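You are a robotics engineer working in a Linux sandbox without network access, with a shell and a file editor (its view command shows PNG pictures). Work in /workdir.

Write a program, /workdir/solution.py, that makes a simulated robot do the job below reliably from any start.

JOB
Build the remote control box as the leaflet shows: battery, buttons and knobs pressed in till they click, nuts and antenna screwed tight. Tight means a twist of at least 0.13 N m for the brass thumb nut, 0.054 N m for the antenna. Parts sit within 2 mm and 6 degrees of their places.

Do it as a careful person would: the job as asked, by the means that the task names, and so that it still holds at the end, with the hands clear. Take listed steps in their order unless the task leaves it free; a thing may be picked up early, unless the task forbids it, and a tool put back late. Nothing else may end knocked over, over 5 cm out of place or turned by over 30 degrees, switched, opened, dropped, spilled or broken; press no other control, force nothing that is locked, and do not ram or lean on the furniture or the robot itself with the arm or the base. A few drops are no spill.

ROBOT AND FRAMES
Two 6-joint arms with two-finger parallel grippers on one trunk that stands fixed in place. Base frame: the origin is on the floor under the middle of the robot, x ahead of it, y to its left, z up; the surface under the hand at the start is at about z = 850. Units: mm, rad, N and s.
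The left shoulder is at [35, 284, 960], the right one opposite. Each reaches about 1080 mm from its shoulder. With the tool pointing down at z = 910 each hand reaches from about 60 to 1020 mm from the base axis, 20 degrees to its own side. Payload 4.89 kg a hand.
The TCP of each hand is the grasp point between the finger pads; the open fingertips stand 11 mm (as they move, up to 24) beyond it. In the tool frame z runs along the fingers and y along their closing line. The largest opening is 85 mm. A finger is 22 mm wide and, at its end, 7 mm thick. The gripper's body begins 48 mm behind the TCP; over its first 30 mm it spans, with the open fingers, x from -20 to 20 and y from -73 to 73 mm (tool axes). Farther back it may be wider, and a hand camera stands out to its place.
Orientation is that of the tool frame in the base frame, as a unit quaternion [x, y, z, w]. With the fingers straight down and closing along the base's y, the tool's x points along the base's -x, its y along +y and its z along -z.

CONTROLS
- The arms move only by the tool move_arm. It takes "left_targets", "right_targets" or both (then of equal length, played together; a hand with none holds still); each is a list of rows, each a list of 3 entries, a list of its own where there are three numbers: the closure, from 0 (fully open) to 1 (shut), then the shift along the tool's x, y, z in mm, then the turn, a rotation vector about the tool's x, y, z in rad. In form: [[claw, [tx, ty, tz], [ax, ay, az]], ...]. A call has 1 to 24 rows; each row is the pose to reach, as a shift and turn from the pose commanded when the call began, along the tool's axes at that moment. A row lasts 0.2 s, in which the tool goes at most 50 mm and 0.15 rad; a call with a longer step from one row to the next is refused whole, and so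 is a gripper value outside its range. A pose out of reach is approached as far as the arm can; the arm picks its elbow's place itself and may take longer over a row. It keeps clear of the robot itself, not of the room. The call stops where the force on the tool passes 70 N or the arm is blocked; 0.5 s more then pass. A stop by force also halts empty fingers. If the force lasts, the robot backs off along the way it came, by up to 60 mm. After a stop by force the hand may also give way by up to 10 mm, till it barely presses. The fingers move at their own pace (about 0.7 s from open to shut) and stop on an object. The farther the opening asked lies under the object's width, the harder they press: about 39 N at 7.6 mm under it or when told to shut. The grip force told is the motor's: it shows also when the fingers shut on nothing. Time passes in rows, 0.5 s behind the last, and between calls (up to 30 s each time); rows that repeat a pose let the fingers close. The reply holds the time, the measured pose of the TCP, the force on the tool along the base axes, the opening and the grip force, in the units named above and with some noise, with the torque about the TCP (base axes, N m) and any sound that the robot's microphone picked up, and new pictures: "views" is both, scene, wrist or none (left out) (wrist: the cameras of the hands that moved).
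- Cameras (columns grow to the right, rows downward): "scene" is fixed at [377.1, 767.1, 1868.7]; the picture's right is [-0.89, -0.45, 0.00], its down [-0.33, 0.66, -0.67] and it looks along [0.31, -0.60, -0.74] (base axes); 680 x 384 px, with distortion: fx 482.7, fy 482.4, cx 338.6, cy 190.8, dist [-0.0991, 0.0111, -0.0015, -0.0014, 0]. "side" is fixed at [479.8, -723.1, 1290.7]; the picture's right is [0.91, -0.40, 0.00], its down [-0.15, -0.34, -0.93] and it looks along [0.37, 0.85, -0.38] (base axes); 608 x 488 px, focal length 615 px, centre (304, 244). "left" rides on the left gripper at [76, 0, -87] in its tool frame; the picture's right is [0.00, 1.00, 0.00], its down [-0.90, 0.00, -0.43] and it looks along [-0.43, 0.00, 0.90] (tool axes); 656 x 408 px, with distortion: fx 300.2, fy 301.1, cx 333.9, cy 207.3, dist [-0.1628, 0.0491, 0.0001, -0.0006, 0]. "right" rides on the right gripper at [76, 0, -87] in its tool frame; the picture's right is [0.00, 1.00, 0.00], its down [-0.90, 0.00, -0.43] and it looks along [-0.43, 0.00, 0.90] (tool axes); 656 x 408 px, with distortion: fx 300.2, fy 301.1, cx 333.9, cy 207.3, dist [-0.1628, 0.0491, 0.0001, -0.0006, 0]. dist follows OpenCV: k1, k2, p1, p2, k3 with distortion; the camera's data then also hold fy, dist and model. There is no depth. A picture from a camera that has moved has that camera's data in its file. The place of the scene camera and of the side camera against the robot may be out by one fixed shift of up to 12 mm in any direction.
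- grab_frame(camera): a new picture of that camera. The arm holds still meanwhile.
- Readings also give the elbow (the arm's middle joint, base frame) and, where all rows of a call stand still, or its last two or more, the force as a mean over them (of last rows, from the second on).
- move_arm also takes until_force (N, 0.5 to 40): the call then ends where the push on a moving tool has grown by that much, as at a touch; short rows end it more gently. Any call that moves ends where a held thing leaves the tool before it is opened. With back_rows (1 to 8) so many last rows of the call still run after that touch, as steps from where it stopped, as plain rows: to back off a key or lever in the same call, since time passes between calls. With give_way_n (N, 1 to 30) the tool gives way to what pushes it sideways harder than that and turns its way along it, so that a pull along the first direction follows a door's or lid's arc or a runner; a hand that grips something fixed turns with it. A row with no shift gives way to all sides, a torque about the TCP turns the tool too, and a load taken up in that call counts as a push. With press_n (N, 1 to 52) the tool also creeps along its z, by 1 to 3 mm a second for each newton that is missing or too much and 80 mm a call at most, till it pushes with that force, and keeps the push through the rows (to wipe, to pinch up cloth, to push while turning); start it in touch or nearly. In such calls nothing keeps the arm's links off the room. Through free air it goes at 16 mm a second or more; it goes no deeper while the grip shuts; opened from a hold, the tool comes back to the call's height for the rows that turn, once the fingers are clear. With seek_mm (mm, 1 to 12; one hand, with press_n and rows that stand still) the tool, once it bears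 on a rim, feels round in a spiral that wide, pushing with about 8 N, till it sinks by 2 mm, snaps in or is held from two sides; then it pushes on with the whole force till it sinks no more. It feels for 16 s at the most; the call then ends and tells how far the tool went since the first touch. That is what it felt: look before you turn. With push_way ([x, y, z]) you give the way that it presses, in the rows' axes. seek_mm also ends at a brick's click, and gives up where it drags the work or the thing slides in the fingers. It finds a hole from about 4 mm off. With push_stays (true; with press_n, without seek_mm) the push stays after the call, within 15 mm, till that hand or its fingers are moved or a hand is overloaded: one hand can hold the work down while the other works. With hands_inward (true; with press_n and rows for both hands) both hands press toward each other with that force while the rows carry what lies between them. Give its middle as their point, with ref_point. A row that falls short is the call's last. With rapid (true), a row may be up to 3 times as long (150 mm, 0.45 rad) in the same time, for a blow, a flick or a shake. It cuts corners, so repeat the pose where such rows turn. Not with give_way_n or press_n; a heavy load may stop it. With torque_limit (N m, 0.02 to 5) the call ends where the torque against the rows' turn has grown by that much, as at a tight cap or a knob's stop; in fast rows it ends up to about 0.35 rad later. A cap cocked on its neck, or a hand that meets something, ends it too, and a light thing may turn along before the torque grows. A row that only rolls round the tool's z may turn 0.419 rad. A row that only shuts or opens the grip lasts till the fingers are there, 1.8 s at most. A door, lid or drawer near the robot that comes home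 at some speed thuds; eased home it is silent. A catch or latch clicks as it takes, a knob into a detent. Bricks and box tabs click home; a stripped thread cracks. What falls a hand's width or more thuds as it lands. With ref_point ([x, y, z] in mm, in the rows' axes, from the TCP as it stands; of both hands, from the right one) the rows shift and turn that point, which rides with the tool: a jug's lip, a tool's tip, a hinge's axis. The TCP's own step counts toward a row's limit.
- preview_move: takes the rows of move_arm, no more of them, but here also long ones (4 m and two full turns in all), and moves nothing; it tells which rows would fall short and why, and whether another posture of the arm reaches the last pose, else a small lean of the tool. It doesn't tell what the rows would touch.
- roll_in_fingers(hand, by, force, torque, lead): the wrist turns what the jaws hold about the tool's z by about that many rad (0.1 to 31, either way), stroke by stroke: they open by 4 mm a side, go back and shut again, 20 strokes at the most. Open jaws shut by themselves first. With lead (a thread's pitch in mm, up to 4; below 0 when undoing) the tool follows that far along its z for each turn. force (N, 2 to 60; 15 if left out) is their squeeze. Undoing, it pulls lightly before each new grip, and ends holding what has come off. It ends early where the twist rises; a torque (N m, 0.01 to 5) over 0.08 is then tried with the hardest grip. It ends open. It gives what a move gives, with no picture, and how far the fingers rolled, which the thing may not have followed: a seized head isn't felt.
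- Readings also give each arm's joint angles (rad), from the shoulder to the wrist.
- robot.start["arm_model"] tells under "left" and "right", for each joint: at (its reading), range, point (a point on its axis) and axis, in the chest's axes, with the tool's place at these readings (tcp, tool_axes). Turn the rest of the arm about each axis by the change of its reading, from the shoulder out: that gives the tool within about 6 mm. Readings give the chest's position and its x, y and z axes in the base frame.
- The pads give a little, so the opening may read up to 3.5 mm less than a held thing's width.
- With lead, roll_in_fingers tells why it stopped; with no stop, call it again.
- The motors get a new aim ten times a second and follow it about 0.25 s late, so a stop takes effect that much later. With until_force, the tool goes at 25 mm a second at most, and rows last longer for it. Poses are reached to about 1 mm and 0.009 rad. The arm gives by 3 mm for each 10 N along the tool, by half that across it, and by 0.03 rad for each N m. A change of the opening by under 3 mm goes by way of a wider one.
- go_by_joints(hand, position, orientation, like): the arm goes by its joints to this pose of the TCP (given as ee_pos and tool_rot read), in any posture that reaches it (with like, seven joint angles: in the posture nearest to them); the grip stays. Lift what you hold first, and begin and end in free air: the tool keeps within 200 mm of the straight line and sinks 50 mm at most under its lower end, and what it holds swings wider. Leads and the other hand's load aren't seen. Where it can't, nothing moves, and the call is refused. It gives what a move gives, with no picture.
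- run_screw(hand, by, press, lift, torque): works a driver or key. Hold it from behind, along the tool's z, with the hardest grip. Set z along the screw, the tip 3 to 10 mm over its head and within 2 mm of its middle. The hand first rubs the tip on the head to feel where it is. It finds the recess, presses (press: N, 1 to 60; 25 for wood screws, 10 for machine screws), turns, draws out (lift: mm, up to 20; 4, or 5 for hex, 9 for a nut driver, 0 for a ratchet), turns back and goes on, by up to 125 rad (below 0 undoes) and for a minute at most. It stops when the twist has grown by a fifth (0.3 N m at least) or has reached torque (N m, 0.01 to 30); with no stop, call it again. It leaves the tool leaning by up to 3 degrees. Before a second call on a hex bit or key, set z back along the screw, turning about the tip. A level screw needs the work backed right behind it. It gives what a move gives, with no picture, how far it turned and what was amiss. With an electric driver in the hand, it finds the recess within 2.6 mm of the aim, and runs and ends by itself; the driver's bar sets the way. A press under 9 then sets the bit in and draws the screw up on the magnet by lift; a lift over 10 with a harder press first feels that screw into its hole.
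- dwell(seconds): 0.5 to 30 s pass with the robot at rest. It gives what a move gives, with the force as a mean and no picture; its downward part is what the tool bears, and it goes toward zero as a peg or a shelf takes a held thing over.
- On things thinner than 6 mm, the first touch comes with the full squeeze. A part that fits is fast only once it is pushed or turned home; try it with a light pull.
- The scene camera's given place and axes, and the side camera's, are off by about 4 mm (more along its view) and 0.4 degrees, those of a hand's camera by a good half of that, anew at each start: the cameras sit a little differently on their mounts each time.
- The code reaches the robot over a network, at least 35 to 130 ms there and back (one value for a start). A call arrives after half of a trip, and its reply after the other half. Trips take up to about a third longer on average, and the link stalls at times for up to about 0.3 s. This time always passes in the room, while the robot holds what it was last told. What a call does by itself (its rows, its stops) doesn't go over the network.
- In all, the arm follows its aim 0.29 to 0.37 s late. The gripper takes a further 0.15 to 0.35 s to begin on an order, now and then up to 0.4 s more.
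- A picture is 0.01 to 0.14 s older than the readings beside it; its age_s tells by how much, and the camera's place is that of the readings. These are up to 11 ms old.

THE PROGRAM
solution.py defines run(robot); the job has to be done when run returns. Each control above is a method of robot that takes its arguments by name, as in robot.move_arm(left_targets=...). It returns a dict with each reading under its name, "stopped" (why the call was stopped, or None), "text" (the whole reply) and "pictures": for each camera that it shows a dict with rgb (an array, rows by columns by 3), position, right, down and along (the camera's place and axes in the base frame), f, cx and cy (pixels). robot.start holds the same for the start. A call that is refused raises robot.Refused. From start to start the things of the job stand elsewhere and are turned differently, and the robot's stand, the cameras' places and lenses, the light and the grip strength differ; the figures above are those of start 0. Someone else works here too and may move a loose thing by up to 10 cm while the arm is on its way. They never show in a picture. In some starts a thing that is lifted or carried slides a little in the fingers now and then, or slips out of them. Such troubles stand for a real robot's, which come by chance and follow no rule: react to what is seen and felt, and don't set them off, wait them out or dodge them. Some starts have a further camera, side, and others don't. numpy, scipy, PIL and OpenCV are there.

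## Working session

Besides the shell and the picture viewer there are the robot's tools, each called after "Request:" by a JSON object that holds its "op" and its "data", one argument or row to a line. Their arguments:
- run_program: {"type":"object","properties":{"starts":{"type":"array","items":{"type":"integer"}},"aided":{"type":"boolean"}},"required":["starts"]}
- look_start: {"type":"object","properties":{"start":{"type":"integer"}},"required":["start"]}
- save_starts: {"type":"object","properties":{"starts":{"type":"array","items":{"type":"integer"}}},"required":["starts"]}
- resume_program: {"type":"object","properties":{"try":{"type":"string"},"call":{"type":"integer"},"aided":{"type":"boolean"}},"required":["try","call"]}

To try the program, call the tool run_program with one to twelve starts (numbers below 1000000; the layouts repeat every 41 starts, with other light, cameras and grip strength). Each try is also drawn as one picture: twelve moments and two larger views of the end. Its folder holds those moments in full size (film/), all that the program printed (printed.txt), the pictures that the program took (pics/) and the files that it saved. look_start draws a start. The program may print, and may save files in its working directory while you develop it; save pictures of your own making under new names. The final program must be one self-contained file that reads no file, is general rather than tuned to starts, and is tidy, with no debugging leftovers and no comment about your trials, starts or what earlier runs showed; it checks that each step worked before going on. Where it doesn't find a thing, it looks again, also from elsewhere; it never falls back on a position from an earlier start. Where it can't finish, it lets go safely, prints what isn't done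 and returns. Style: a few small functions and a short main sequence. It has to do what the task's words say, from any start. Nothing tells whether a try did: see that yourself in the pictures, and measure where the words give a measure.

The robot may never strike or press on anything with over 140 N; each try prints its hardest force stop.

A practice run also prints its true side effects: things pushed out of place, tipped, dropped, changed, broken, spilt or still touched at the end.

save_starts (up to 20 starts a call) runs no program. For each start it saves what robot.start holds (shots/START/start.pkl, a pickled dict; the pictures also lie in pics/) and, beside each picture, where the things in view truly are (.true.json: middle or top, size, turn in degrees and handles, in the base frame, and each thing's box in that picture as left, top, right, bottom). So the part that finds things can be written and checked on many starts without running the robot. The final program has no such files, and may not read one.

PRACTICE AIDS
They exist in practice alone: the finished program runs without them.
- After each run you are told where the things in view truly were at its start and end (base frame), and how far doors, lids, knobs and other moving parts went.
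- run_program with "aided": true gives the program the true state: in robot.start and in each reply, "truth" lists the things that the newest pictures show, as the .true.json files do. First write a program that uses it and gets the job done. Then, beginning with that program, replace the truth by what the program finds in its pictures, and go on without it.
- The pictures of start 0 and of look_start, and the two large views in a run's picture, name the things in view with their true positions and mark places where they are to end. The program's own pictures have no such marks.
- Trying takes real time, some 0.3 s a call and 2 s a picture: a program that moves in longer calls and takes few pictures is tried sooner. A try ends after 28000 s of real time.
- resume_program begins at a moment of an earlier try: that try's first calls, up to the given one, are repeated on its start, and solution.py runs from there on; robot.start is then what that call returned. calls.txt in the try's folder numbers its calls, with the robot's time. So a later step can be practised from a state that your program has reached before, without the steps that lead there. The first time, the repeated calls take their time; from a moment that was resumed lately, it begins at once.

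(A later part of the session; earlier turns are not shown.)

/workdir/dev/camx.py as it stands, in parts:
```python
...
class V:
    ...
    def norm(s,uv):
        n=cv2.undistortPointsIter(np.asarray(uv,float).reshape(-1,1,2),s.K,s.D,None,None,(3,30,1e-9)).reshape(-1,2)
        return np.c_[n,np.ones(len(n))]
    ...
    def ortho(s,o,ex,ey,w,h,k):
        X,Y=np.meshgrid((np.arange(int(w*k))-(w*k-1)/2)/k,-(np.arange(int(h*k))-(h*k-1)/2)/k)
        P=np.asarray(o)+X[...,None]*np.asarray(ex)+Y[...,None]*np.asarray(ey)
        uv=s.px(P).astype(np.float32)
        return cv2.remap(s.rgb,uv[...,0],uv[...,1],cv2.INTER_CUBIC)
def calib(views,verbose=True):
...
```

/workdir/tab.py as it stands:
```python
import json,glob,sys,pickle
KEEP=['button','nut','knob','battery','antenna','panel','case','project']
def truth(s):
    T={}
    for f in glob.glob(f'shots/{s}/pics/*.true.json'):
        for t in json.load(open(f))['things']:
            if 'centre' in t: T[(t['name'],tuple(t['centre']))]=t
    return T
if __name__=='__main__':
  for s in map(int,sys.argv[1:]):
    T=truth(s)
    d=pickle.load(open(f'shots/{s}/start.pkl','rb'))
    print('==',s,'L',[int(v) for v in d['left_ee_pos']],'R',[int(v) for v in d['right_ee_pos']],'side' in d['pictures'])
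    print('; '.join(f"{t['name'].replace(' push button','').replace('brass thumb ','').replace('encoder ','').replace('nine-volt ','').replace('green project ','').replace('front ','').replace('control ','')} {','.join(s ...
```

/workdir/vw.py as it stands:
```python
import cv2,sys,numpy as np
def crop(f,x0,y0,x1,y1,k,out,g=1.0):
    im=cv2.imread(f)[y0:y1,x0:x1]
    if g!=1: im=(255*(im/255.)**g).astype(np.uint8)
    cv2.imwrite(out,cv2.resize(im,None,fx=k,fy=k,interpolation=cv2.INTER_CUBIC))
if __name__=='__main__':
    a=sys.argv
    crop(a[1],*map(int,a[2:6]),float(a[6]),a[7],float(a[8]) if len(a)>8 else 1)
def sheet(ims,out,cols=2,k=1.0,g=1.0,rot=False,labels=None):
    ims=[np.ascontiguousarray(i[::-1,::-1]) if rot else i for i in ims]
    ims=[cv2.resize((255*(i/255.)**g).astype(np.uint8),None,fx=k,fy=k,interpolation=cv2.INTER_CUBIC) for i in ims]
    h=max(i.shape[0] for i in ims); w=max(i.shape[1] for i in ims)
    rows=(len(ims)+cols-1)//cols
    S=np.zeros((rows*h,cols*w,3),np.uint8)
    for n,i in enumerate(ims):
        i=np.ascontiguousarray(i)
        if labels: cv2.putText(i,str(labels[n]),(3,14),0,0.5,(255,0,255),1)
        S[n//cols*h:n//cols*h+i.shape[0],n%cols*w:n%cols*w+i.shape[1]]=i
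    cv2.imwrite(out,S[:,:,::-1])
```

View /workdir/v/a.png

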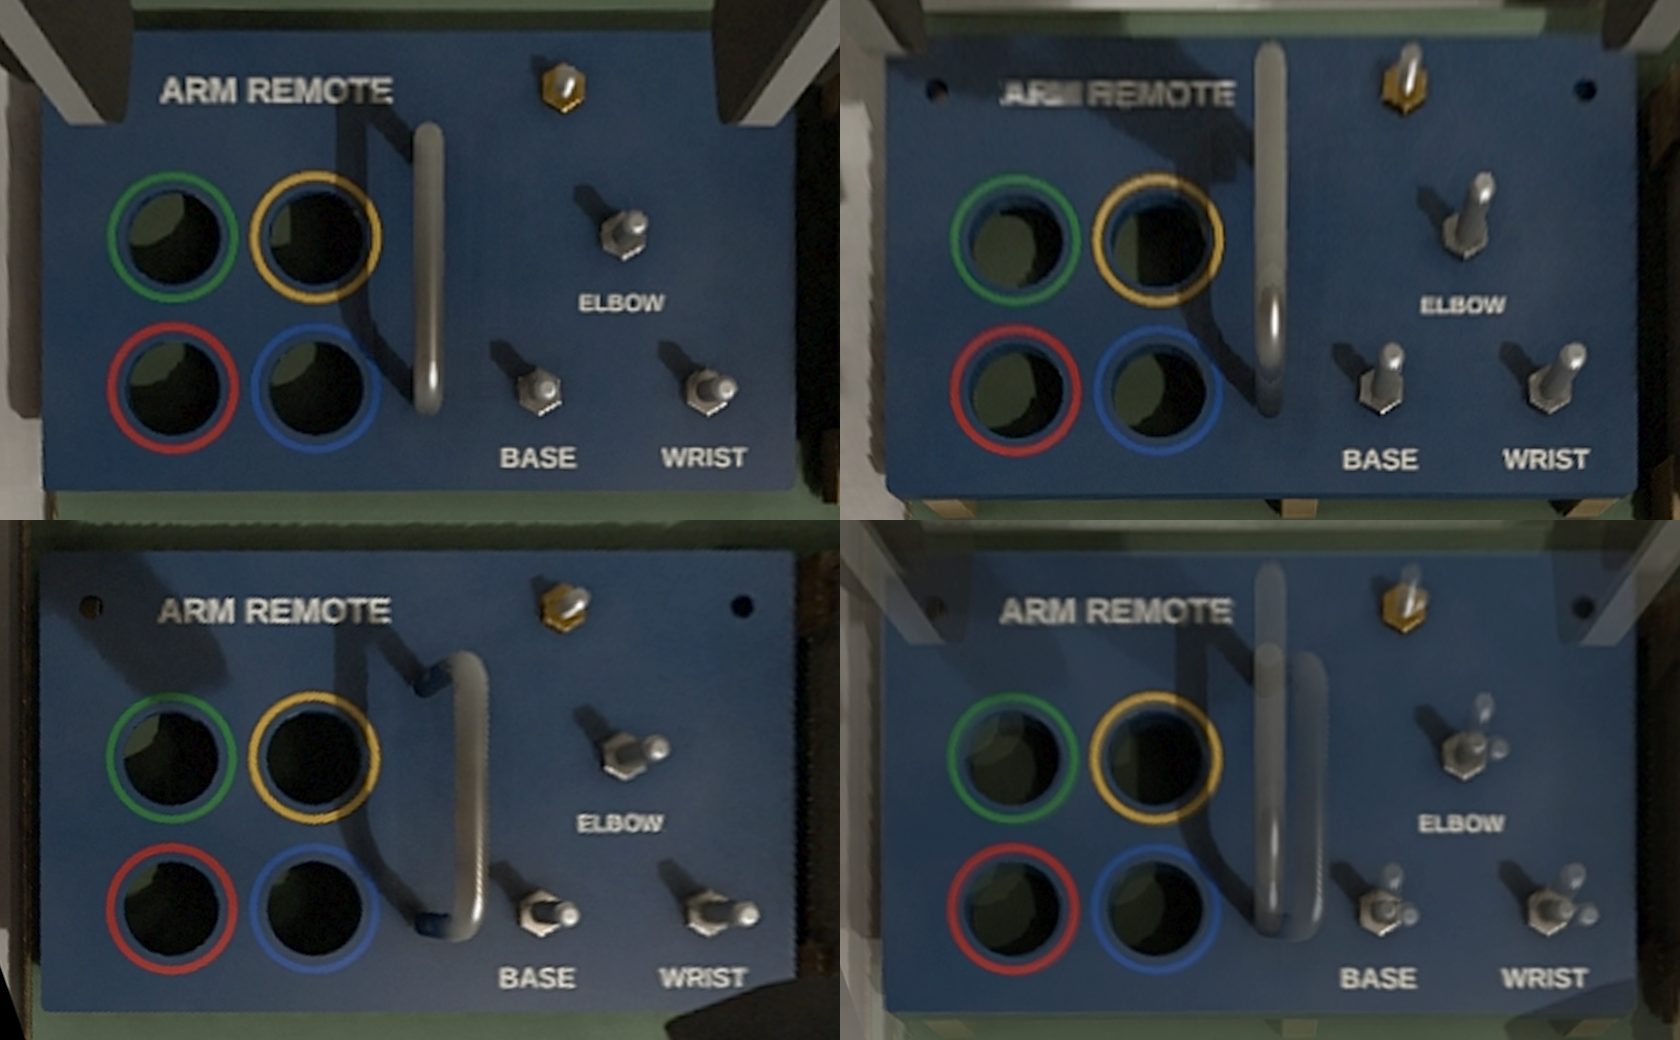

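```bash
cd /workdir; cat > dev/reach.py <<'E'
import sys; sys.path.insert(0,'.')
import numpy as np
from tab import truth
def span(side,p,a):
    b=np.array([60,420*side,960.]); w=p-242*a-b
    q=np.arctan2(w[1],w[0])+side*np.arcsin(134/np.hypot(*w[:2]))
    e=np.array([np.cos(q),np.sin(q),0]); n=np.array([-e[1],e[0],0])
    u=np.cross(a,n); u/=np.linalg.norm(u)
    w1=w-100*u
    return np.hypot(w1@e,w1[2])
def need(side,p):
    for t in range(0,70):
        b=np.array([60,420*side]); az=np.arctan2(*(p[:2]-b)[::-1])
        s=np.sin(np.radians(t)); a=np.array([s*np.cos(az),s*np.sin(az),-np.cos(np.radians(t))])
        if span(side,p,a)<805: return t
    return 99
for s in range(40):
    T=list(truth(s).values()); an=[t for t in T if t['name']=='antenna'][0]; y=np.radians(an['yaw'])
    R=np.array([[np.cos(y),-np.sin(y),0],[np.sin(y),np.cos(y),0],[0,0,1]]); c=np.array(an['centre'])-R@[285,2,0]; c[2]=0
    F=dict(bat=(38,-15,895),hand=(2,-5,950),nL=(-82,43,945),nR=(82,43,945),gr=(-62,6,945),kn=(51,6,945),ant=(36,43,950))
    pan=[t for t in T if t['name']=='front panel'][0]
    parts=[t for t in T if any(k in t['name'] for k in ['push button','thumb','encoder','nine','antenna'])]
    print(s,c[:2].round(),an['yaw'],' '.join(f"{k}:{need(1,c+R@v)}/{need(-1,c+R@v)}" for k,v in F.items()),'| panel',need(1,np.array(pan['centre'])+[0,0,30]),int((pan['yaw']-an['yaw']+180)%360-180),'| parts',max(need(-1,np.array(t['centre'])+[0,0,20]) for t in parts))
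E
python3 dev/reach.py
```

```text
0 [828. 120.] -90.0 bat:0/3 hand:0/12 nL:0/34 nR:3/11 gr:0/23 kn:0/8 ant:0/17 | panel 0 88 | parts 30
1 [776. -41.] -135.0 bat:0/0 hand:0/0 nL:7/5 nR:0/0 gr:0/0 kn:0/0 ant:2/0 | panel 2 -44 | parts 0
2 [741. -76.] -135.0 bat:0/0 hand:0/0 nL:4/0 nR:0/0 gr:0/0 kn:0/0 ant:0/0 | panel 0 115 | parts 0
3 [741. -76.] -135.0 bat:0/0 hand:0/0 nL:4/0 nR:0/0 gr:0/0 kn:0/0 ant:0/0 | panel 2 0 | parts 0
4 [812.  65.] -135.0 bat:0/0 hand:0/3 nL:5/24 nR:0/0 gr:0/17 kn:0/0 ant:0/0 | panel 0 -24 | parts 0
5 [847.  30.] -135.0 bat:0/0 hand:0/5 nL:15/27 nR:4/0 gr:5/20 kn:0/0 ant:6/1 | panel 18 0 | parts 0
6 [ 776. -112.] -135.0 bat:0/0 hand:2/0 nL:15/0 nR:10/0 gr:6/0 kn:3/0 ant:11/0 | panel 13 0 | parts 0
7 [741. -76.] -135.0 bat:0/0 hand:0/0 nL:4/0 nR:0/0 gr:0/0 kn:0/0 ant:0/0 | panel 2 0 | parts 0
8 [812. -76.] -135.0 bat:0/0 hand:4/0 nL:18/8 nR:11/0 gr:9/2 kn:4/0 ant:13/0 | panel 3 35 | parts 0
9 [812.  65.] -135.0 bat:0/0 hand:0/3 nL:5/24 nR:0/0 gr:0/17 kn:0/0 ant:0/0 | panel 7 -88 | parts 0
10 [728. 120.] -90.0 bat:0/0 hand:0/0 nL:0/14 nR:0/0 gr:0/5 kn:0/0 ant:0/0 | panel 0 -91 | parts 0
11 [ 812. -147.] -135.0 bat:6/0 hand:13/0 nL:27/3 nR:22/0 gr:17/0 kn:13/0 ant:23/0 | panel 22 -115 | parts 0
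12 [847.  30.] -135.0 bat:0/0 hand:0/5 nL:15/27 nR:4/0 gr:5/20 kn:0/0 ant:6/1 | panel 2 -86 | parts 0
13 [778.  70.] -90.0 bat:0/0 hand:0/0 nL:0/16 nR:0/0 gr:0/6 kn:0/0 ant:0/2 | panel 0 -73 | parts 27
14 [847.  30.] -135.0 bat:0/0 hand:0/5 nL:15/27 nR:4/0 gr:5/20 kn:0/0 ant:6/1 | panel 6 80 | parts 40
15 [ 776. -112.] -135.0 bat:0/0 hand:2/0 nL:15/0 nR:10/0 gr:6/0 kn:3/0 ant:11/0 | panel 0 -104 | parts 0
16 [776. -41.] -135.0 bat:0/0 hand:0/0 nL:7/5 nR:0/0 gr:0/0 kn:0/0 ant:2/0 | panel 3 -46 | parts 0
17 [776. -41.] -135.0 bat:0/0 hand:0/0 nL:7/5 nR:0/0 gr:0/0 kn:0/0 ant:2/0 | panel 7 0 | parts 0
18 [741. -76.] -135.0 bat:0/0 hand:0/0 nL:4/0 nR:0/0 gr:0/0 kn:0/0 ant:0/0 | panel 0 -155 | parts 0
19 [812.  65.] -135.0 bat:0/0 hand:0/3 nL:5/24 nR:0/0 gr:0/17 kn:0/0 ant:0/0 | panel 2 -16 | parts 0
20 [847. 100.] -135.0 bat:0/2 hand:0/13 nL:9/38 nR:0/0 gr:0/29 kn:0/3 ant:0/8 | panel 12 -73 | parts 0
21 [778.  70.] -90.0 bat:0/0 hand:0/0 nL:0/16 nR:0/0 gr:0/6 kn:0/0 ant:0/2 | panel 0 0 | parts 8
22 [678.  70.] -90.0 bat:0/0 hand:0/0 nL:0/0 nR:0/0 gr:0/0 kn:0/0 ant:0/0 | panel 0 0 | parts 0
23 [847.  30.] -135.0 bat:0/0 hand:0/5 nL:15/27 nR:4/0 gr:5/20 kn:0/0 ant:6/1 | panel 15 173 | parts 0
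24 [812. -76.] -135.0 bat:0/0 hand:4/0 nL:18/8 nR:11/0 gr:9/2 kn:4/0 ant:13/0 | panel 17 0 | parts 0
25 [778.  70.] -90.0 bat:0/0 hand:0/0 nL:0/16 nR:0/0 gr:0/6 kn:0/0 ant:0/2 | panel 0 -104 | parts 1
26 [847.  30.] -135.0 bat:0/0 hand:0/5 nL:15/27 nR:4/0 gr:5/20 kn:0/0 ant:6/1 | panel 18 0 | parts 0
27 [882. -76.] -135.0 bat:10/0 hand:17/2 nL:35/23 nR:24/0 gr:23/16 kn:16/0 ant:26/0 | panel 36 0 | parts 0
28 [812. -76.] -135.0 bat:0/0 hand:4/0 nL:18/8 nR:11/0 gr:9/2 kn:4/0 ant:13/0 | panel 17 0 | parts 0
29 [ 847. -112.] -135.0 bat:8/0 hand:14/0 nL:31/12 nR:23/0 gr:20/5 kn:15/0 ant:24/0 | panel 15 -35 | parts 0
30 [812.  65.] -135.0 bat:0/0 hand:0/3 nL:5/24 nR:0/0 gr:0/17 kn:0/0 ant:0/0 | panel 8 0 | parts 0
31 [847.  30.] -135.0 bat:0/0 hand:0/5 nL:15/27 nR:4/0 gr:5/20 kn:0/0 ant:6/1 | panel 14 -53 | parts 0
32 [ 847. -112.] -135.0 bat:8/0 hand:14/0 nL:31/12 nR:23/0 gr:20/5 kn:15/0 ant:24/0 | panel 18 -11 | parts 0
33 [578.  70.] -90.0 bat:0/0 hand:0/0 nL:0/0 nR:0/0 gr:0/0 kn:0/0 ant:0/0 | panel 0 0 | parts 0
34 [776. -41.] -135.0 bat:0/0 hand:0/0 nL:7/5 nR:0/0 gr:0/0 kn:0/0 ant:2/0 | panel 7 0 | parts 0
35 [776. -41.] -135.0 bat:0/0 hand:0/0 nL:7/5 nR:0/0 gr:0/0 kn:0/0 ant:2/0 | panel 0 -89 | parts 0
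36 [776. -41.] -135.0 bat:0/0 hand:0/0 nL:7/5 nR:0/0 gr:0/0 kn:0/0 ant:2/0 | panel 7 0 | parts 0
37 [812.  -5.] -135.0 bat:0/0 hand:0/0 nL:11/15 nR:2/0 gr:2/9 kn:0/0 ant:4/0 | panel 8 13 | parts 0
38 [847. -41.] -135.0 bat:0/0 hand:6/0 nL:22/19 nR:12/0 gr:12/12 kn:6/0 ant:15/0 | panel 23 0 | parts 0
39 [678.  70.] -90.0 bat:0/0 hand:0/0 nL:0/0 nR:0/0 gr:0/0 kn:0/0 ant:0/0 | panel 0 122 | parts 0
```

```bash
cd /workdir; python3 - <<'E'
import sys; sys.path.insert(0,'dev')
from camx import *
import vw
P=pickle.load(open('runs/004_start21/views.pkl','rb'))
Vs=[V(p) for p in P[:11]]
fix=calib(Vs,False)
ims=[Vs[i].ortho([778,70,z],[0,-1,0],[1,0,0],210,130,4) for z in (863,904) for i in (5,7)]
vw.sheet(ims,'v/a.png',2,1,0.6)
E
```

```text
(no output)
```

View /workdir/v/a.png

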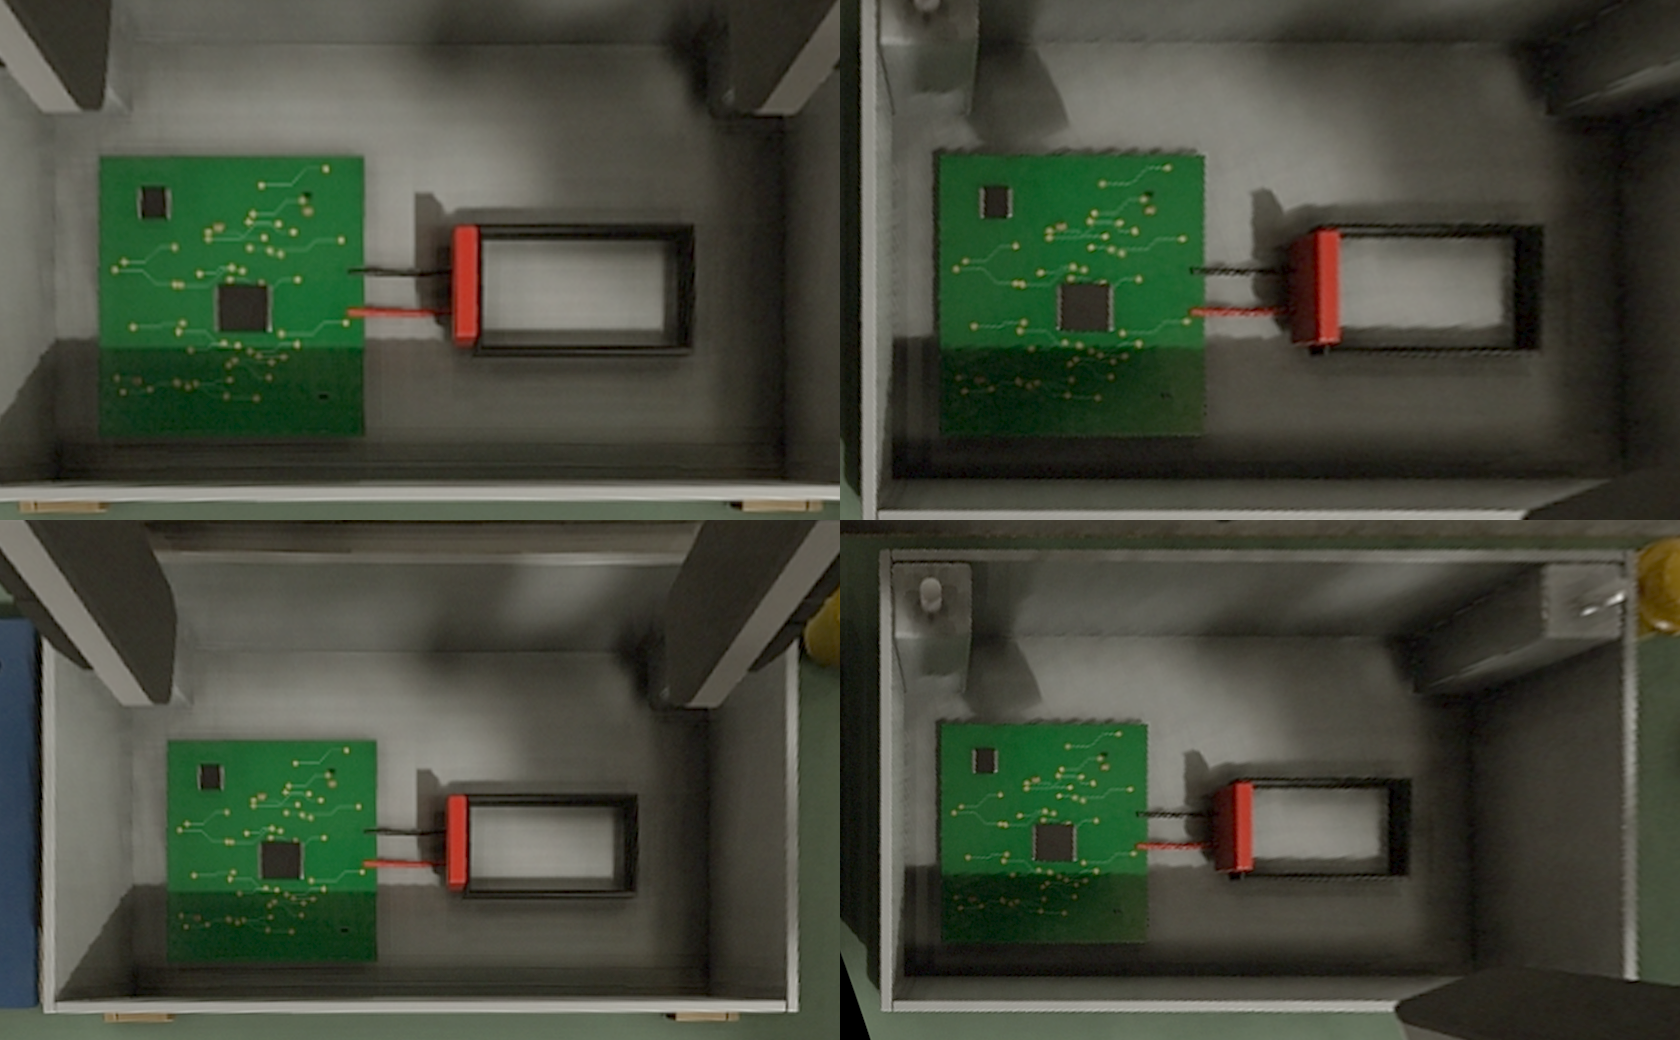

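```bash
cd /workdir; cat > dev/base1.py <<'E'
import numpy as np, cv2, pickle
from scipy.spatial.transform import Rotation as Rot
np.set_printoptions(precision=2,suppress=True,linewidth=200)
DOWN = np.diag([-1.0, 1.0, -1.0]); UP=np.array([0,0,1.])
CAM = np.array([76.0, 0, -87])
LOG=open('log.txt','w')
def log(*a): print(*a,file=LOG,flush=True)
def rz(a): return Rot.from_euler('z', a, degrees=True).as_matrix()
def ry(a): return Rot.from_euler('y', a, degrees=True).as_matrix()
def rx(a): return Rot.from_euler('x', a, degrees=True).as_matrix()
def tool(yaw,pitch=0): return rz(yaw)@ry(-pitch)@DOWN
def extra(r): return ' | '.join(l for l in r['text'].split('\n') if not l.startswith(('left_','right_','chest','clock','left joints','right joints','truth')))
def tip(g): return 11+np.sqrt(57**2-(g/2-5)**2)-43
class Arm:
    def __init__(s, robot, name):
        s.robot, s.name = robot, name
        s.take(robot.start)
        s.claw = 1.0 if robot.start[name+'_finger_force']>5 else max(0,1-s.gap/85)
    def take(s, r):
        s.r = r
        s.p = np.array(r[s.name+'_ee_pos'], float)
        s.R = Rot.from_quat(r[s.name+'_tool_rot']).as_matrix()
        s.f = np.array(r[s.name+'_contact_force']); s.gap = r[s.name+'_finger_gap']; s.t=np.array(r[s.name+'_ft_torque'])
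        return r
    def say(s,tag): log(tag,'t',s.r['clock'],'p',s.p,'rv',np.degrees(Rot.from_matrix(s.R@DOWN.T).as_rotvec()),'f',s.f,'tq',s.t,'gap',s.gap,'gf',s.r[s.name+'_finger_force'],extra(s.r))
    def rows(s, p, R, step=45, turn=0.14):
        d = s.R.T @ (np.asarray(p, float) - s.p)
        w = Rot.from_matrix(s.R.T @ R).as_rotvec()
        n = int(max(1, np.ceil(np.linalg.norm(d)/step), np.ceil(np.linalg.norm(w)/turn)))
        return [[s.claw, (d*k/n).tolist(), (w*k/n).tolist()] for k in range(1, n+1)]
    def call(s, rows, **kw):
        return s.take(s.robot.move_arm(**{s.name+'_targets': rows}, **kw))
    def go(s, p, R=None, step=45, hold=2, **kw):
        R = s.R if R is None else R
        while True:
            rows = s.rows(p, R, step); rows+=rows[-1:]*hold
            r = s.call(rows[:24], **kw)
            if r['stopped'] or len(rows) <= 24+hold: return r
    def fine(s,p,R=None):
        R = s.R if R is None else R
        s.go(p,R); s.go(p,R,hold=1)
    def still(s,n=1,**kw): return s.call([[s.claw,[0,0,0],[0,0,0]]]*n,**kw)
    def grip(s,gap):
        s.claw=float(np.clip(1-gap/85,0,1)); s.still(1)
    def look(s):
        r=s.robot.grab_frame(camera=s.name); s.truth=r.get('truth'); return r['pictures'][s.name]
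    def view(s, target, dist, yaw=0, pitch=0):
        R = tool(yaw,pitch)
        al = R @ np.array([-0.43, 0, 0.903])
        s.go(np.asarray(target) - al*dist - R @ CAM, R,hold=3)
        return s.look()
def tr(a,*names):
    for t in a.truth:
        if any(n in t['name'] for n in names): log('   truth',{k:v for k,v in t.items() if k not in('box',)})
E
cat dev/base1.py - > solution.py <<'E'
def run(robot):
    L, R = Arm(robot,'left'), Arm(robot,'right')
    L.go([450,400,1150],DOWN)
    R.go([450,-330,950],DOWN,hold=0); R.say('hold0')
    for i in range(3): R.still(); R.say('still')
    R.go([450,-380,900],DOWN,hold=2); R.say('hold2')
    R.still(); R.say('still')
    R.go([450,-380,900],DOWN,hold=1); R.say('again')
    for g in (85,60,40,25,10,0):
        R.go([450,-380,885]); R.grip(g); R.say(f'g{g}')
        R.go([450,-380,850],step=3,hold=0,until_force=3); R.say(f' touch')
    R.go([450,-380,960]); R.grip(45)
    C=np.array([578,70,0.]); M=rz(-90)
    R.go([520,-202,960],tool(-86)); R.fine([520,-202,886],tool(-86)); R.say('at bat')
    R.grip(0); R.say('gripped')
    R.go([520,-202,990]); R.say('lifted'); R.look(); tr(R,'nine')
    T=C+M@[38,-8,0]
    R.go(T+990*UP,tool(-90)); R.fine(T+910*UP,tool(-90)); R.say('over'); R.look(); tr(R,'nine','leaf')
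    for z in (902,898,896,894,892,890,888,886,884,882,880):
        R.still(0+1)
        R.call([[R.claw,[0,0,2 if z<897 else 4 if z<900 else 8],[0,0,0]]]*3); R.say(f'z{z}')
        if R.f[2]>35: break
    R.look(); tr(R,'nine')
    R.grip(36); R.go(T+1000*UP); R.look(); tr(R,'nine')
    R.go([500,-200,1100],DOWN)
    H=np.array([578,278,0.])+M@[0,-5,0]
    L.grip(30); L.go(H+1000*UP,DOWN); L.fine(H+910*UP,DOWN); L.say('at handle'); L.grip(0); L.say('gripped'); L.look()
    L.go(H+960*UP); L.say('lifted'); L.look(); tr(L,'panel')
    H2=H-[0,210,0]
    L.fine(H2+960*UP,DOWN); L.look(); tr(L,'panel')
    L.go(H2+925*UP,step=3,hold=0,until_force=4); L.say('down'); L.look(); tr(L,'panel')
    L.grip(30); L.go(H2+1020*UP); L.look(); tr(L,'panel')
    L.go([450,400,1150],DOWN)
E
```

```text
(no output)
```

Request:
{"op": "run_program", "data": {
  "starts": [33],
  "aided": true
}}

```text
start 33: the program ran to its end; ended at 109 s after 82 calls; force stops 0; side effects: none; picture: runs/005_start33/film.png
truly, at the start (base frame, mm): front panel middle [578.0, 280.0, 884.0], turned -90.0 degrees; nine-volt battery middle [520.0, -202.0, 868.0], turned -86.0 degrees; brass thumb nut middle [511.0, -101.0, 865.0], turned 137.0 degrees; brass thumb nut middle [809.0, -228.0, 856.0], turned 47.0 degrees; green push button middle [654.0, -322.0, 864.0], turned 131.0 degrees; yellow push button middle [584.0, -118.0, 873.0], turned 145.0 degrees; red push button middle [721.0, -176.0, 864.0], turned -117.0 degrees; blue push button middle [747.0, -298.0, 864.0], turned -25.0 degrees; encoder knob middle [624.0, -164.0, 867.0], turned 94.0 degrees; encoder knob middle [516.0, -274.0, 858.0], turned -159.0 degrees; encoder knob middle [650.0, -59.0,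 867.0], turned -130.0 degrees; antenna middle [580.0, -215.0, 892.0], turned -90.0 degrees; control case middle [578.0, 70.0, 886.0], turned -90.0 degrees; green project board middle [578.0, 70.0, 861.0], turned -90.0 degrees; remote control leaflet middle [778.0, 70.0, 983.0], turned -90.0 degrees; battery pack middle [591.0, 462.0, 896.0], turned -90.0 degrees
truly, at the end (base frame, mm): front panel middle [578.0, 70.0, 916.0], turned -89.0 degrees; nine-volt battery middle [571.0, 32.0, 875.0], turned -90.0 degrees; brass thumb nut middle [511.0, -101.0, 865.0], turned 137.0 degrees; brass thumb nut middle [809.0, -228.0, 856.0], turned 47.0 degrees; green push button middle [654.0, -322.0, 864.0], turned 131.0 degrees; yellow push button middle [584.0, -118.0, 873.0], turned 145.0 degrees; red push button middle [721.0, -176.0, 864.0], turned -117.0 degrees; blue push button middle [747.0, -298.0, 864.0], turned -25.0 degrees; encoder knob middle [624.0, -164.0, 867.0], turned 94.0 degrees; encoder knob middle [516.0, -274.0, 858.0], turned -159.0 degrees; encoder knob middle [650.0, -59.0, 867.0], turned -130.0 degrees; antenna middle [580.0, -215.0, 892.0], turned -90.0 degrees; sweep button middle [537.0, 458.0, 883.0], slid to -0.0 (shut 0.0, open 3.0); servo tester switch middle [537.0, 494.0, 882.0], turned to -12.0 degrees (shut -12.0, open 12.0); battery pack middle [591.0, 462.0, 896.0], turned -90.0 degrees; servo angle dial middle [541.0, 538.0, 889.0], turned to -0.0 degrees (shut -90.0, open 90.0)
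truly, parts that move: sweep button slides from 0 (shut) to 3 (open) mm: -0 at the start, -0 to -0 on the way, -0 at the end; servo tester switch turns from -12 (shut) to 12 (open) degrees: -12 at the start, -12 to -12 on the way, -12 at the end; servo horn turns from -92 (shut) to 92 (open) degrees: -0 at the start, -0 to -0 on the way, -0 at the end; fifth-lowest-row fifth-from-left drawer slides from 0 (shut) to 118 (open) mm: 0 at the start, 0 to 0 on the way, 0 at the end; servo angle dial turns from -90 (shut) to 90 (open) degrees: -0 at the start, -0 to -0 on the way, -0 at the end
```

```bash
cd /workdir; cat $(ls -d runs/*|tail -1)/log.txt
```

```text
hold0 t 4.3 p [ 450.4 -329.   950.7] rv [0.11 0.11 0.  ] f [0.3 0.4 0.3] tq [ 0.   -0.01  0.01] gap 85.1 gf 0.2 
still t 5.2 p [ 450.4 -329.   950.7] rv [0. 0. 0.] f [ 0.4 -0.5 -0.5] tq [-0.02 -0.02 -0.06] gap 85.1 gf 0.0 
still t 6.2 p [ 450.4 -329.   950.7] rv [0. 0. 0.] f [0.1 0.3 0.3] tq [ 0.01  0.06 -0.01] gap 85.1 gf 0.0 
still t 7.1 p [ 450.4 -329.   950.7] rv [0. 0. 0.] f [ 0.3 -0.5 -0.3] tq [-0.01  0.02 -0.03] gap 85.1 gf 0.1 
hold2 t 8.6 p [ 450.  -380.9  898.7] rv [0. 0. 0.] f [ 0.5  0.2 -0.4] tq [ 0.   -0.02  0.01] gap 85.1 gf 0.0 
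still t 9.5 p [ 450.  -380.8  898.8] rv [0. 0. 0.] f [-0.1  0.4  0. ] tq [-0.02 -0.01  0.01] gap 85.1 gf 0.1 
again t 10.7 p [ 450.7 -380.1  899.8] rv [0. 0. 0.] f [ 0.7  0.1 -0.7] tq [-0.03  0.01  0.01] gap 85.1 gf 0.0 
g85 t 13.0 p [ 448.9 -379.7  885.9] rv [0. 0. 0.] f [-0.5 -0.5  0.4] tq [ 0.01 -0.01  0.  ] gap 85.1 gf 0.1 
 touch t 15.7 p [ 449.8 -380.2  860.8] rv [0.11 0.   0.  ] f [-0.2 -0.4  0.7] tq [ 0.04  0.04 -0.03] gap 85.1 gf 0.2 stopped in row 10 (right hand): the force on the tool changed by as much as was asked; the commanded pose now lies on the row's line, as far along as the tool got
g60 t 18.3 p [ 449.6 -379.8  885.5] rv [0. 0. 0.] f [-0.1 -1.3  0.5] tq [-0.04  0.01  0.01] gap 60.3 gf 0.0 
 touch t 20.4 p [ 449.9 -380.   868.7] rv [0. 0. 0.] f [ 0.  -0.4  0.3] tq [-0.01  0.    0.01] gap 60.3 gf 0.2 stopped in row 8 (right hand): the force on the tool changed by as much as was asked; the commanded pose now lies on the row's line, as far along as the tool got
g40 t 23.2 p [ 450.2 -380.4  886. ] rv [0. 0. 0.] f [0.1 0.4 0.3] tq [-0.01 -0.03 -0.05] gap 40.6 gf 0.0 
 touch t 25.3 p [ 450.  -380.3  872.3] rv [0. 0. 0.] f [1.1 0.4 0.5] tq [-0.01  0.01  0.  ] gap 40.6 gf 0.0 stopped in row 7 (right hand): the force on the tool changed by as much as was asked; the commanded pose now lies on the row's line, as far along as the tool got
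g25 t 28.3 p [ 450.1 -380.3  884.7] rv [0. 0. 0.] f [-0.5 -0.2 -0.1] tq [-0.03  0.    0.02] gap 25.3 gf 0.0 
 touch t 30.1 p [ 450.7 -379.2  873.6] rv [0. 0. 0.] f [ 0.1  0.1 -0.3] tq [0.   0.   0.01] gap 25.3 gf 0.0 stopped in row 6 (right hand): the force on the tool changed by as much as was asked; the commanded pose now lies on the row's line, as far along as the tool got
g10 t 32.9 p [ 449.8 -380.9  884.2] rv [0. 0. 0.] f [0.5 0.1 0. ] tq [-0.02  0.03  0.01] gap 10.5 gf 0.2 
 touch t 34.7 p [ 449.1 -380.2  874.3] rv [0. 0. 0.] f [ 0.2 -0.9  0.6] tq [-0.05 -0.01 -0.02] gap 10.5 gf 0.0 stopped in row 6 (right hand): the force on the tool changed by as much as was asked; the commanded pose now lies on the row's line, as far along as the tool got
g0 t 37.3 p [ 450.4 -380.3  885. ] rv [0. 0. 0.] f [-0.1  0.1  0. ] tq [0.   0.03 0.04] gap 0.0 gf 21.4 
 touch t 39.2 p [ 450.2 -379.8  873.9] rv [0. 0. 0.] f [1.  1.1 0.1] tq [-0.02  0.    0.02] gap 0.0 gf 21.0 stopped in row 6 (right hand): the force on the tool changed by as much as was asked; the commanded pose now lies on the row's line, as far along as the tool got
at bat t 48.2 p [ 520.1 -201.4  886.7] rv [ -0.25  -0.13 -85.7 ] f [-0.7  0.6 -0.8] tq [0.02 0.02 0.04] gap 45.7 gf 0.1 
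gripped t 49.7 p [ 520.2 -201.4  886.7] rv [ -0.25  -0.13 -85.7 ] f [ 0.3 -0.9 -0.1] tq [ 0.    0.   -0.01] gap 26.4 gf 29.3 
lifted t 51.4 p [ 521.  -202.4  990. ] rv [ -0.25  -0.13 -85.7 ] f [0.6 0.4 0.3] tq [ 0.    0.02 -0.02] gap 26.4 gf 29.0 
   truth {'name': 'nine-volt battery', 'centre': [521.0, -203.0, 971.0], 'size': [48.0, 26.0, 18.0], 'yaw': -86.0, 'tilt': 0, 'foot_top_z': [962.0, 980.0]}
over t 56.5 p [570.2  31.7 910.6] rv [  0.     0.   -89.84] f [ 0.2  0.6 -0.8] tq [ 0.   -0.02  0.  ] gap 26.4 gf 28.8 
   truth {'name': 'nine-volt battery', 'centre': [570.0, 32.0, 892.0], 'size': [48.0, 26.0, 18.0], 'yaw': -90.0, 'tilt': 0, 'foot_top_z': [883.0, 900.0]}
   truth {'name': 'remote control leaflet', 'centre': [778.0, 70.0, 983.0], 'size': [420.0, 193.0, 265.0], 'yaw': -90.0, 'tilt': 0, 'foot_top_z': [850.0, 1115.0]}
z902 t 58.8 p [570.   32.  902.1] rv [  0.     0.   -89.84] f [ 0.7  0.4 -1. ] tq [0.01 0.   0.02] gap 26.4 gf 28.9 
z898 t 61.0 p [570.4  31.9 897.4] rv [  0.     0.   -89.84] f [ 0.1 -0.4 -0.7] tq [0.03 0.04 0.  ] gap 26.4 gf 29.2 
z896 t 63.3 p [570.5  31.9 897.3] rv [  0.13   0.13 -89.68] f [-1.5 -0.6  4.2] tq [0.07 0.02 0.  ] gap 26.4 gf 28.7 
z894 t 65.5 p [570.7  32.  897.1] rv [  0.25   0.38 -89.68] f [-1.7 -1.5  8.9] tq [0.16 0.04 0.04] gap 26.4 gf 28.7 
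z892 t 67.8 p [570.7  32.1 897.1] rv [  0.51   0.38 -89.84] f [-0.3  0.4 10.7] tq [ 0.19  0.03 -0.01] gap 26.4 gf 28.6 
z890 t 70.0 p [570.6  32.  896.9] rv [  0.64   0.38 -89.84] f [-0.2 -0.4 13.5] tq [ 0.21  0.09 -0.08] gap 26.4 gf 28.8 
z888 t 72.4 p [570.4  31.8 893.8] rv [  0.51   0.25 -89.84] f [ 0.6 -2.2 12.7] tq [ 0.21 -0.01 -0.02] gap 26.4 gf 28.7 
z886 t 74.7 p [570.5  32.  893.7] rv [  0.51   0.13 -89.84] f [-0.4 -5.  13.8] tq [ 0.13  0.06 -0.01] gap 26.4 gf 29.0 
z884 t 77.0 p [570.5  32.2 893.7] rv [  0.51   0.13 -89.84] f [ 1.  -2.6 18. ] tq [ 0.1   0.05 -0.04] gap 26.4 gf 29.0 
z882 t 79.2 p [570.5  32.2 893.7] rv [  0.51   0.13 -89.84] f [-0.7 -2.9 22.2] tq [ 0.1   0.1  -0.06] gap 26.4 gf 27.8 
z880 t 81.4 p [570.6  32.3 893.6] rv [  0.51   0.13 -89.84] f [-2.9 -1.7 26.7] tq [ 0.06  0.18 -0.06] gap 26.4 gf 28.5 
   truth {'name': 'nine-volt battery', 'centre': [571.0, 32.0, 876.0], 'size': [48.0, 26.0, 18.0], 'yaw': -90.0, 'tilt': 7, 'foot_top_z': [864.0, 887.0]}
   truth {'name': 'nine-volt battery', 'centre': [571.0, 32.0, 875.0], 'size': [48.0, 26.0, 18.0], 'yaw': -90.0, 'tilt': 8, 'foot_top_z': [863.0, 887.0]}
at handle t 95.2 p [572.3 277.4 910.9] rv [0. 0. 0.] f [-1.   0.  -0.1] tq [-0.03 -0.01 -0.01] gap 29.5 gf 0.0 
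gripped t 96.8 p [572.2 277.4 911. ] rv [0. 0. 0.] f [-1.2  1.2  1. ] tq [-0.01 -0.11  0.  ] gap 6.2 gf 28.2 
lifted t 98.4 p [572.  276.6 960.3] rv [0. 0. 0.] f [-0.1  0.4 -1.3] tq [0.01 0.02 0.01] gap 6.2 gf 28.0 
   truth {'name': 'front panel', 'centre': [577.0, 279.0, 933.0], 'size': [190.0, 116.0, 39.0], 'yaw': -90.0, 'tilt': 0, 'foot_top_z': [913.0, 953.0]}
   truth {'name': 'front panel', 'centre': [578.0, 70.0, 933.0], 'size': [190.0, 116.0, 39.0], 'yaw': -90.0, 'tilt': 0, 'foot_top_z': [913.0, 953.0]}
down t 103.5 p [573.8  67.6 950.7] rv [0. 0. 0.] f [ 0.1 -0.1 -1.8] tq [-0.01 -0.02 -0.02] gap 6.2 gf 28.1 stopped in row 6 (left hand): the force on the tool changed by as much as was asked; the commanded pose now lies on the row's line, as far along as the tool got
   truth {'name': 'front panel', 'centre': [580.0, 70.0, 924.0], 'size': [190.0, 116.0, 39.0], 'yaw': -90.0, 'tilt': 1, 'foot_top_z': [903.0, 944.0]}
   truth {'name': 'front panel', 'centre': [578.0, 70.0, 916.0], 'size': [190.0, 116.0, 39.0], 'yaw': -89.0, 'tilt': 0, 'foot_top_z': [896.0, 935.0]}
```

```bash
cd /workdir; cat dev/base1.py - > solution.py <<'E'
def run(robot):
    R = Arm(robot,'right')
    cmd=R.p.copy()
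    def mv(d,n=1,**kw):
        nonlocal cmd
        d=np.array(d,float)
        R.call([[0,(DOWN.T@d*k/n).tolist(),[0,0,0]] for k in range(1,n+1)],**kw); cmd=cmd+d
        log(d,n,'err',R.p-cmd,'rv',np.degrees(Rot.from_matrix(R.R@DOWN.T).as_rotvec()))
    mv([0,0,0])
    for i in range(3): mv([0,0,-30])
    for i in range(4): mv([0,0,-3])
    for i in range(4): mv([0,0,-0.5])
    for i in range(4): mv([0.3,0,0])
    for i in range(4): mv([-0.3,0,0])
    for i in range(4): mv([0,1,0])
    for i in range(3): mv([0,0,20],5); mv([0,0,-20],5)
E
```

```text
(no output)
```

Request:
{"op": "run_program", "data": {
  "starts": [33,22,39,10]
}}

```text
start 33: the program ran to its end; ended at 33 s after 30 calls; force stops 0; side effects: none; picture: runs/006_start33/film.png
truly, at the start (base frame, mm): front panel middle [578.0, 280.0, 884.0], turned -90.0 degrees; nine-volt battery middle [520.0, -202.0, 868.0], turned -86.0 degrees; brass thumb nut middle [511.0, -101.0, 865.0], turned 137.0 degrees; brass thumb nut middle [809.0, -228.0, 856.0], turned 47.0 degrees; green push button middle [654.0, -322.0, 864.0], turned 131.0 degrees; yellow push button middle [584.0, -118.0, 873.0], turned 145.0 degrees; red push button middle [721.0, -176.0, 864.0], turned -117.0 degrees; blue push button middle [747.0, -298.0, 864.0], turned -25.0 degrees; encoder knob middle [624.0, -164.0, 867.0], turned 94.0 degrees; encoder knob middle [516.0, -274.0, 858.0], turned -159.0 degrees; encoder knob middle [650.0, -59.0, 867.0], turned -130.0 degrees; antenna middle [580.0, -215.0, 892.0], turned -90.0 degrees; control case middle [578.0, 70.0, 886.0], turned -90.0 degrees; green project board middle [578.0, 70.0, 861.0], turned -90.0 degrees; remote control leaflet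 middle [778.0, 70.0, 983.0], turned -90.0 degrees; battery pack middle [591.0, 462.0, 896.0], turned -90.0 degrees
truly, at the end (base frame, mm): front panel middle [578.0, 280.0, 884.0], turned -90.0 degrees; nine-volt battery middle [520.0, -202.0, 868.0], turned -86.0 degrees; brass thumb nut middle [511.0, -101.0, 865.0], turned 137.0 degrees; brass thumb nut middle [809.0, -228.0, 856.0], turned 47.0 degrees; green push button middle [654.0, -322.0, 864.0], turned 131.0 degrees; yellow push button middle [584.0, -118.0, 873.0], turned 145.0 degrees; red push button middle [721.0, -176.0, 864.0], turned -117.0 degrees; blue push button middle [747.0, -298.0, 864.0], turned -25.0 degrees; encoder knob middle [624.0, -164.0, 867.0], turned 94.0 degrees; encoder knob middle [516.0, -274.0, 858.0], turned -159.0 degrees; encoder knob middle [650.0, -59.0, 867.0], turned -130.0 degrees; antenna middle [580.0, -215.0, 892.0], turned -90.0 degrees; control case middle [578.0, 70.0, 886.0], turned -90.0 degrees; green project board middle [578.0, 70.0, 861.0], turned -90.0 degrees; remote control leaflet middle [778.0, 70.0, 983.0], turned -90.0 degrees; battery pack middle [591.0, 462.0, 896.0], turned -90.0 degrees

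start 22: the program ran to its end; ended at 32 s after 30 calls; force stops 0; side effects: none; picture: runs/006_start22/film.png
truly, at the start (base frame, mm): front panel middle [678.0, 280.0, 884.0], turned -90.0 degrees; nine-volt battery middle [628.0, -180.0, 868.0], turned 10.0 degrees; brass thumb nut middle [618.0, -70.0, 865.0], turned -90.0 degrees; brass thumb nut middle [640.0, -318.0, 856.0], turned 133.0 degrees; green push button middle [613.0, -112.0, 873.0], turned 100.0 degrees; yellow push button middle [717.0, -115.0, 873.0], turned 178.0 degrees; red push button middle [850.0, -188.0, 864.0], turned 172.0 degrees; blue push button middle [902.0, -193.0, 864.0], turned 58.0 degrees; encoder knob middle [654.0, -61.0, 867.0], turned -152.0 degrees; encoder knob middle [599.0, -264.0, 860.0], turned -7.0 degrees; encoder knob middle [768.0, -295.0, 858.0], turned 176.0 degrees; antenna middle [680.0, -215.0, 892.0], turned -90.0 degrees; control case middle [678.0, 70.0, 886.0], turned -90.0 degrees; green project board middle [678.0, 70.0, 861.0], turned -90.0 degrees; sweep button middle [637.0, 458.0, 883.0], slid to -0.0 (shut 0.0, open 3.0); battery pack middle [691.0, 462.0, 896.0], turned -90.0 degrees
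truly, at the end (base frame, mm): front panel middle [678.0, 280.0, 884.0], turned -90.0 degrees; nine-volt battery middle [628.0, -180.0, 868.0], turned 10.0 degrees; brass thumb nut middle [618.0, -70.0, 865.0], turned -90.0 degrees; brass thumb nut middle [640.0, -318.0, 856.0], turned 133.0 degrees; green push button middle [613.0, -112.0, 873.0], turned 100.0 degrees; yellow push button middle [717.0, -115.0, 873.0], turned 178.0 degrees; red push button middle [850.0, -188.0, 864.0], turned 172.0 degrees; blue push button middle [902.0, -193.0, 864.0], turned 58.0 degrees; encoder knob middle [654.0, -61.0, 867.0], turned -152.0 degrees; encoder knob middle [599.0, -264.0, 860.0], turned -7.0 degrees; encoder knob middle [768.0, -295.0, 858.0], turned 176.0 degrees; antenna middle [680.0, -215.0, 892.0], turned -90.0 degrees; control case middle [678.0, 70.0, 886.0], turned -90.0 degrees; green project board middle [678.0, 70.0, 861.0], turned -90.0 degrees; sweep button middle [637.0, 458.0, 883.0], slid to -0.0 (shut 0.0, open 3.0); battery pack middle [691.0, 462.0, 896.0], turned -90.0 degrees
truly, parts that move: sweep button slides from 0 (shut) to 3 (open) mm: -0 at the start, -0 to -0 on the way, -0 at the end

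start 39: the program ran to its end; ended at 31 s after 30 calls; force stops 0; side effects: none; picture: runs/006_start39/film.png
truly, at the start (base frame, mm): front panel middle [651.0, 314.0, 884.0], turned 32.0 degrees; nine-volt battery middle [876.0, -247.0, 859.0], turned 106.0 degrees; brass thumb nut middle [617.0, -193.0, 865.0], turned 176.0 degrees; brass thumb nut middle [721.0, -104.0, 865.0], turned -115.0 degrees; green push button middle [603.0, -70.0, 873.0], turned -81.0 degrees; yellow push button middle [692.0, -180.0, 873.0], turned 94.0 degrees; red push button middle [603.0, -284.0, 864.0], turned -104.0 degrees; blue push button middle [659.0, -62.0, 873.0], turned 47.0 degrees; encoder knob middle [684.0, -114.0, 867.0], turned -79.0 degrees; encoder knob middle [840.0, -190.0, 858.0], turned -34.0 degrees; encoder knob middle [672.0, -299.0, 858.0], turned 153.0 degrees; antenna middle [680.0, -215.0, 892.0], turned -90.0 degrees; control case middle [678.0, 70.0, 886.0], turned -90.0 degrees; green project board middle [678.0, 70.0, 861.0], turned -90.0 degrees; remote control leaflet middle [878.0, 70.0, 983.0], turned -90.0 degrees; sweep button middle [637.0, 458.0, 883.0], slid to -0.0 (shut 0.0, open 3.0)
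truly, at the end (base frame, mm): front panel middle [651.0, 314.0, 884.0], turned 32.0 degrees; nine-volt battery middle [876.0, -247.0, 859.0], turned 106.0 degrees; brass thumb nut middle [617.0, -193.0, 865.0], turned 176.0 degrees; brass thumb nut middle [721.0, -104.0, 865.0], turned -115.0 degrees; green push button middle [603.0, -70.0, 873.0], turned -81.0 degrees; yellow push button middle [692.0, -180.0, 873.0], turned 94.0 degrees; red push button middle [603.0, -284.0, 864.0], turned -104.0 degrees; blue push button middle [659.0, -62.0, 873.0], turned 47.0 degrees; encoder knob middle [684.0, -114.0, 867.0], turned -79.0 degrees; encoder knob middle [840.0, -190.0, 858.0], turned -34.0 degrees; encoder knob middle [672.0, -299.0, 858.0], turned 153.0 degrees; antenna middle [680.0, -215.0, 892.0], turned -90.0 degrees; control case middle [678.0, 70.0, 886.0], turned -90.0 degrees; green project board middle [678.0, 70.0, 861.0], turned -90.0 degrees; remote control leaflet middle [878.0, 70.0, 983.0], turned -90.0 degrees; sweep button middle [637.0, 458.0, 883.0], slid to -0.0 (shut 0.0, open 3.0)
truly, parts that move: sweep button slides from 0 (shut) to 3 (open) mm: -0 at the start, -0 to -0 on the way, -0 at the end

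start 10: the program ran to its end; ended at 31 s after 30 calls; force stops 0; side effects: none; picture: runs/006_start10/film.png
truly, at the start (base frame, mm): front panel middle [669.0, 331.0, 883.0], turned 179.0 degrees; nine-volt battery middle [676.0, -65.0, 868.0], turned -35.0 degrees; brass thumb nut middle [896.0, -116.0, 856.0], turned 147.0 degrees; brass thumb nut middle [696.0, -293.0, 856.0], turned -142.0 degrees; green push button middle [770.0, -88.0, 873.0], turned 27.0 degrees; yellow push button middle [790.0, -15.0, 873.0], turned -90.0 degrees; red push button middle [812.0, -281.0, 864.0], turned -175.0 degrees; blue push button middle [809.0, -170.0, 873.0], turned -11.0 degrees; encoder knob middle [662.0, -9.0, 867.0], turned 117.0 degrees; encoder knob middle [728.0, -65.0, 867.0], turned -90.0 degrees; encoder knob middle [769.0, -227.0, 858.0], turned -176.0 degrees; antenna middle [730.0, -165.0, 892.0], turned -90.0 degrees; control case middle [728.0, 120.0, 886.0], turned -90.0 degrees; green project board middle [728.0, 120.0, 861.0], turned -90.0 degrees; sweep button middle [687.0, 508.0, 883.0], slid to -0.0 (shut 0.0, open 3.0); battery pack middle [741.0, 512.0, 896.0], turned -90.0 degrees
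truly, at the end (base frame, mm): front panel middle [669.0, 331.0, 883.0], turned 179.0 degrees; nine-volt battery middle [676.0, -65.0, 868.0], turned -35.0 degrees; brass thumb nut middle [896.0, -116.0, 856.0], turned 147.0 degrees; brass thumb nut middle [696.0, -293.0, 856.0], turned -142.0 degrees; green push button middle [770.0, -88.0, 873.0], turned 27.0 degrees; yellow push button middle [790.0, -15.0, 873.0], turned -90.0 degrees; red push button middle [812.0, -281.0, 864.0], turned -175.0 degrees; blue push button middle [809.0, -170.0, 873.0], turned -11.0 degrees; encoder knob middle [662.0, -9.0, 867.0], turned 117.0 degrees; encoder knob middle [728.0, -65.0, 867.0], turned -90.0 degrees; encoder knob middle [769.0, -227.0, 858.0], turned -176.0 degrees; antenna middle [730.0, -165.0, 892.0], turned -90.0 degrees; control case middle [728.0, 120.0, 886.0], turned -90.0 degrees; green project board middle [728.0, 120.0, 861.0], turned -90.0 degrees; sweep button middle [687.0, 508.0, 883.0], slid to -0.0 (shut 0.0, open 3.0); battery pack middle [741.0, 512.0, 896.0], turned -90.0 degrees
truly, parts that move: sweep button slides from 0 (shut) to 3 (open) mm: -0 at the start, -0 to -0 on the way, -0 at the end
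```

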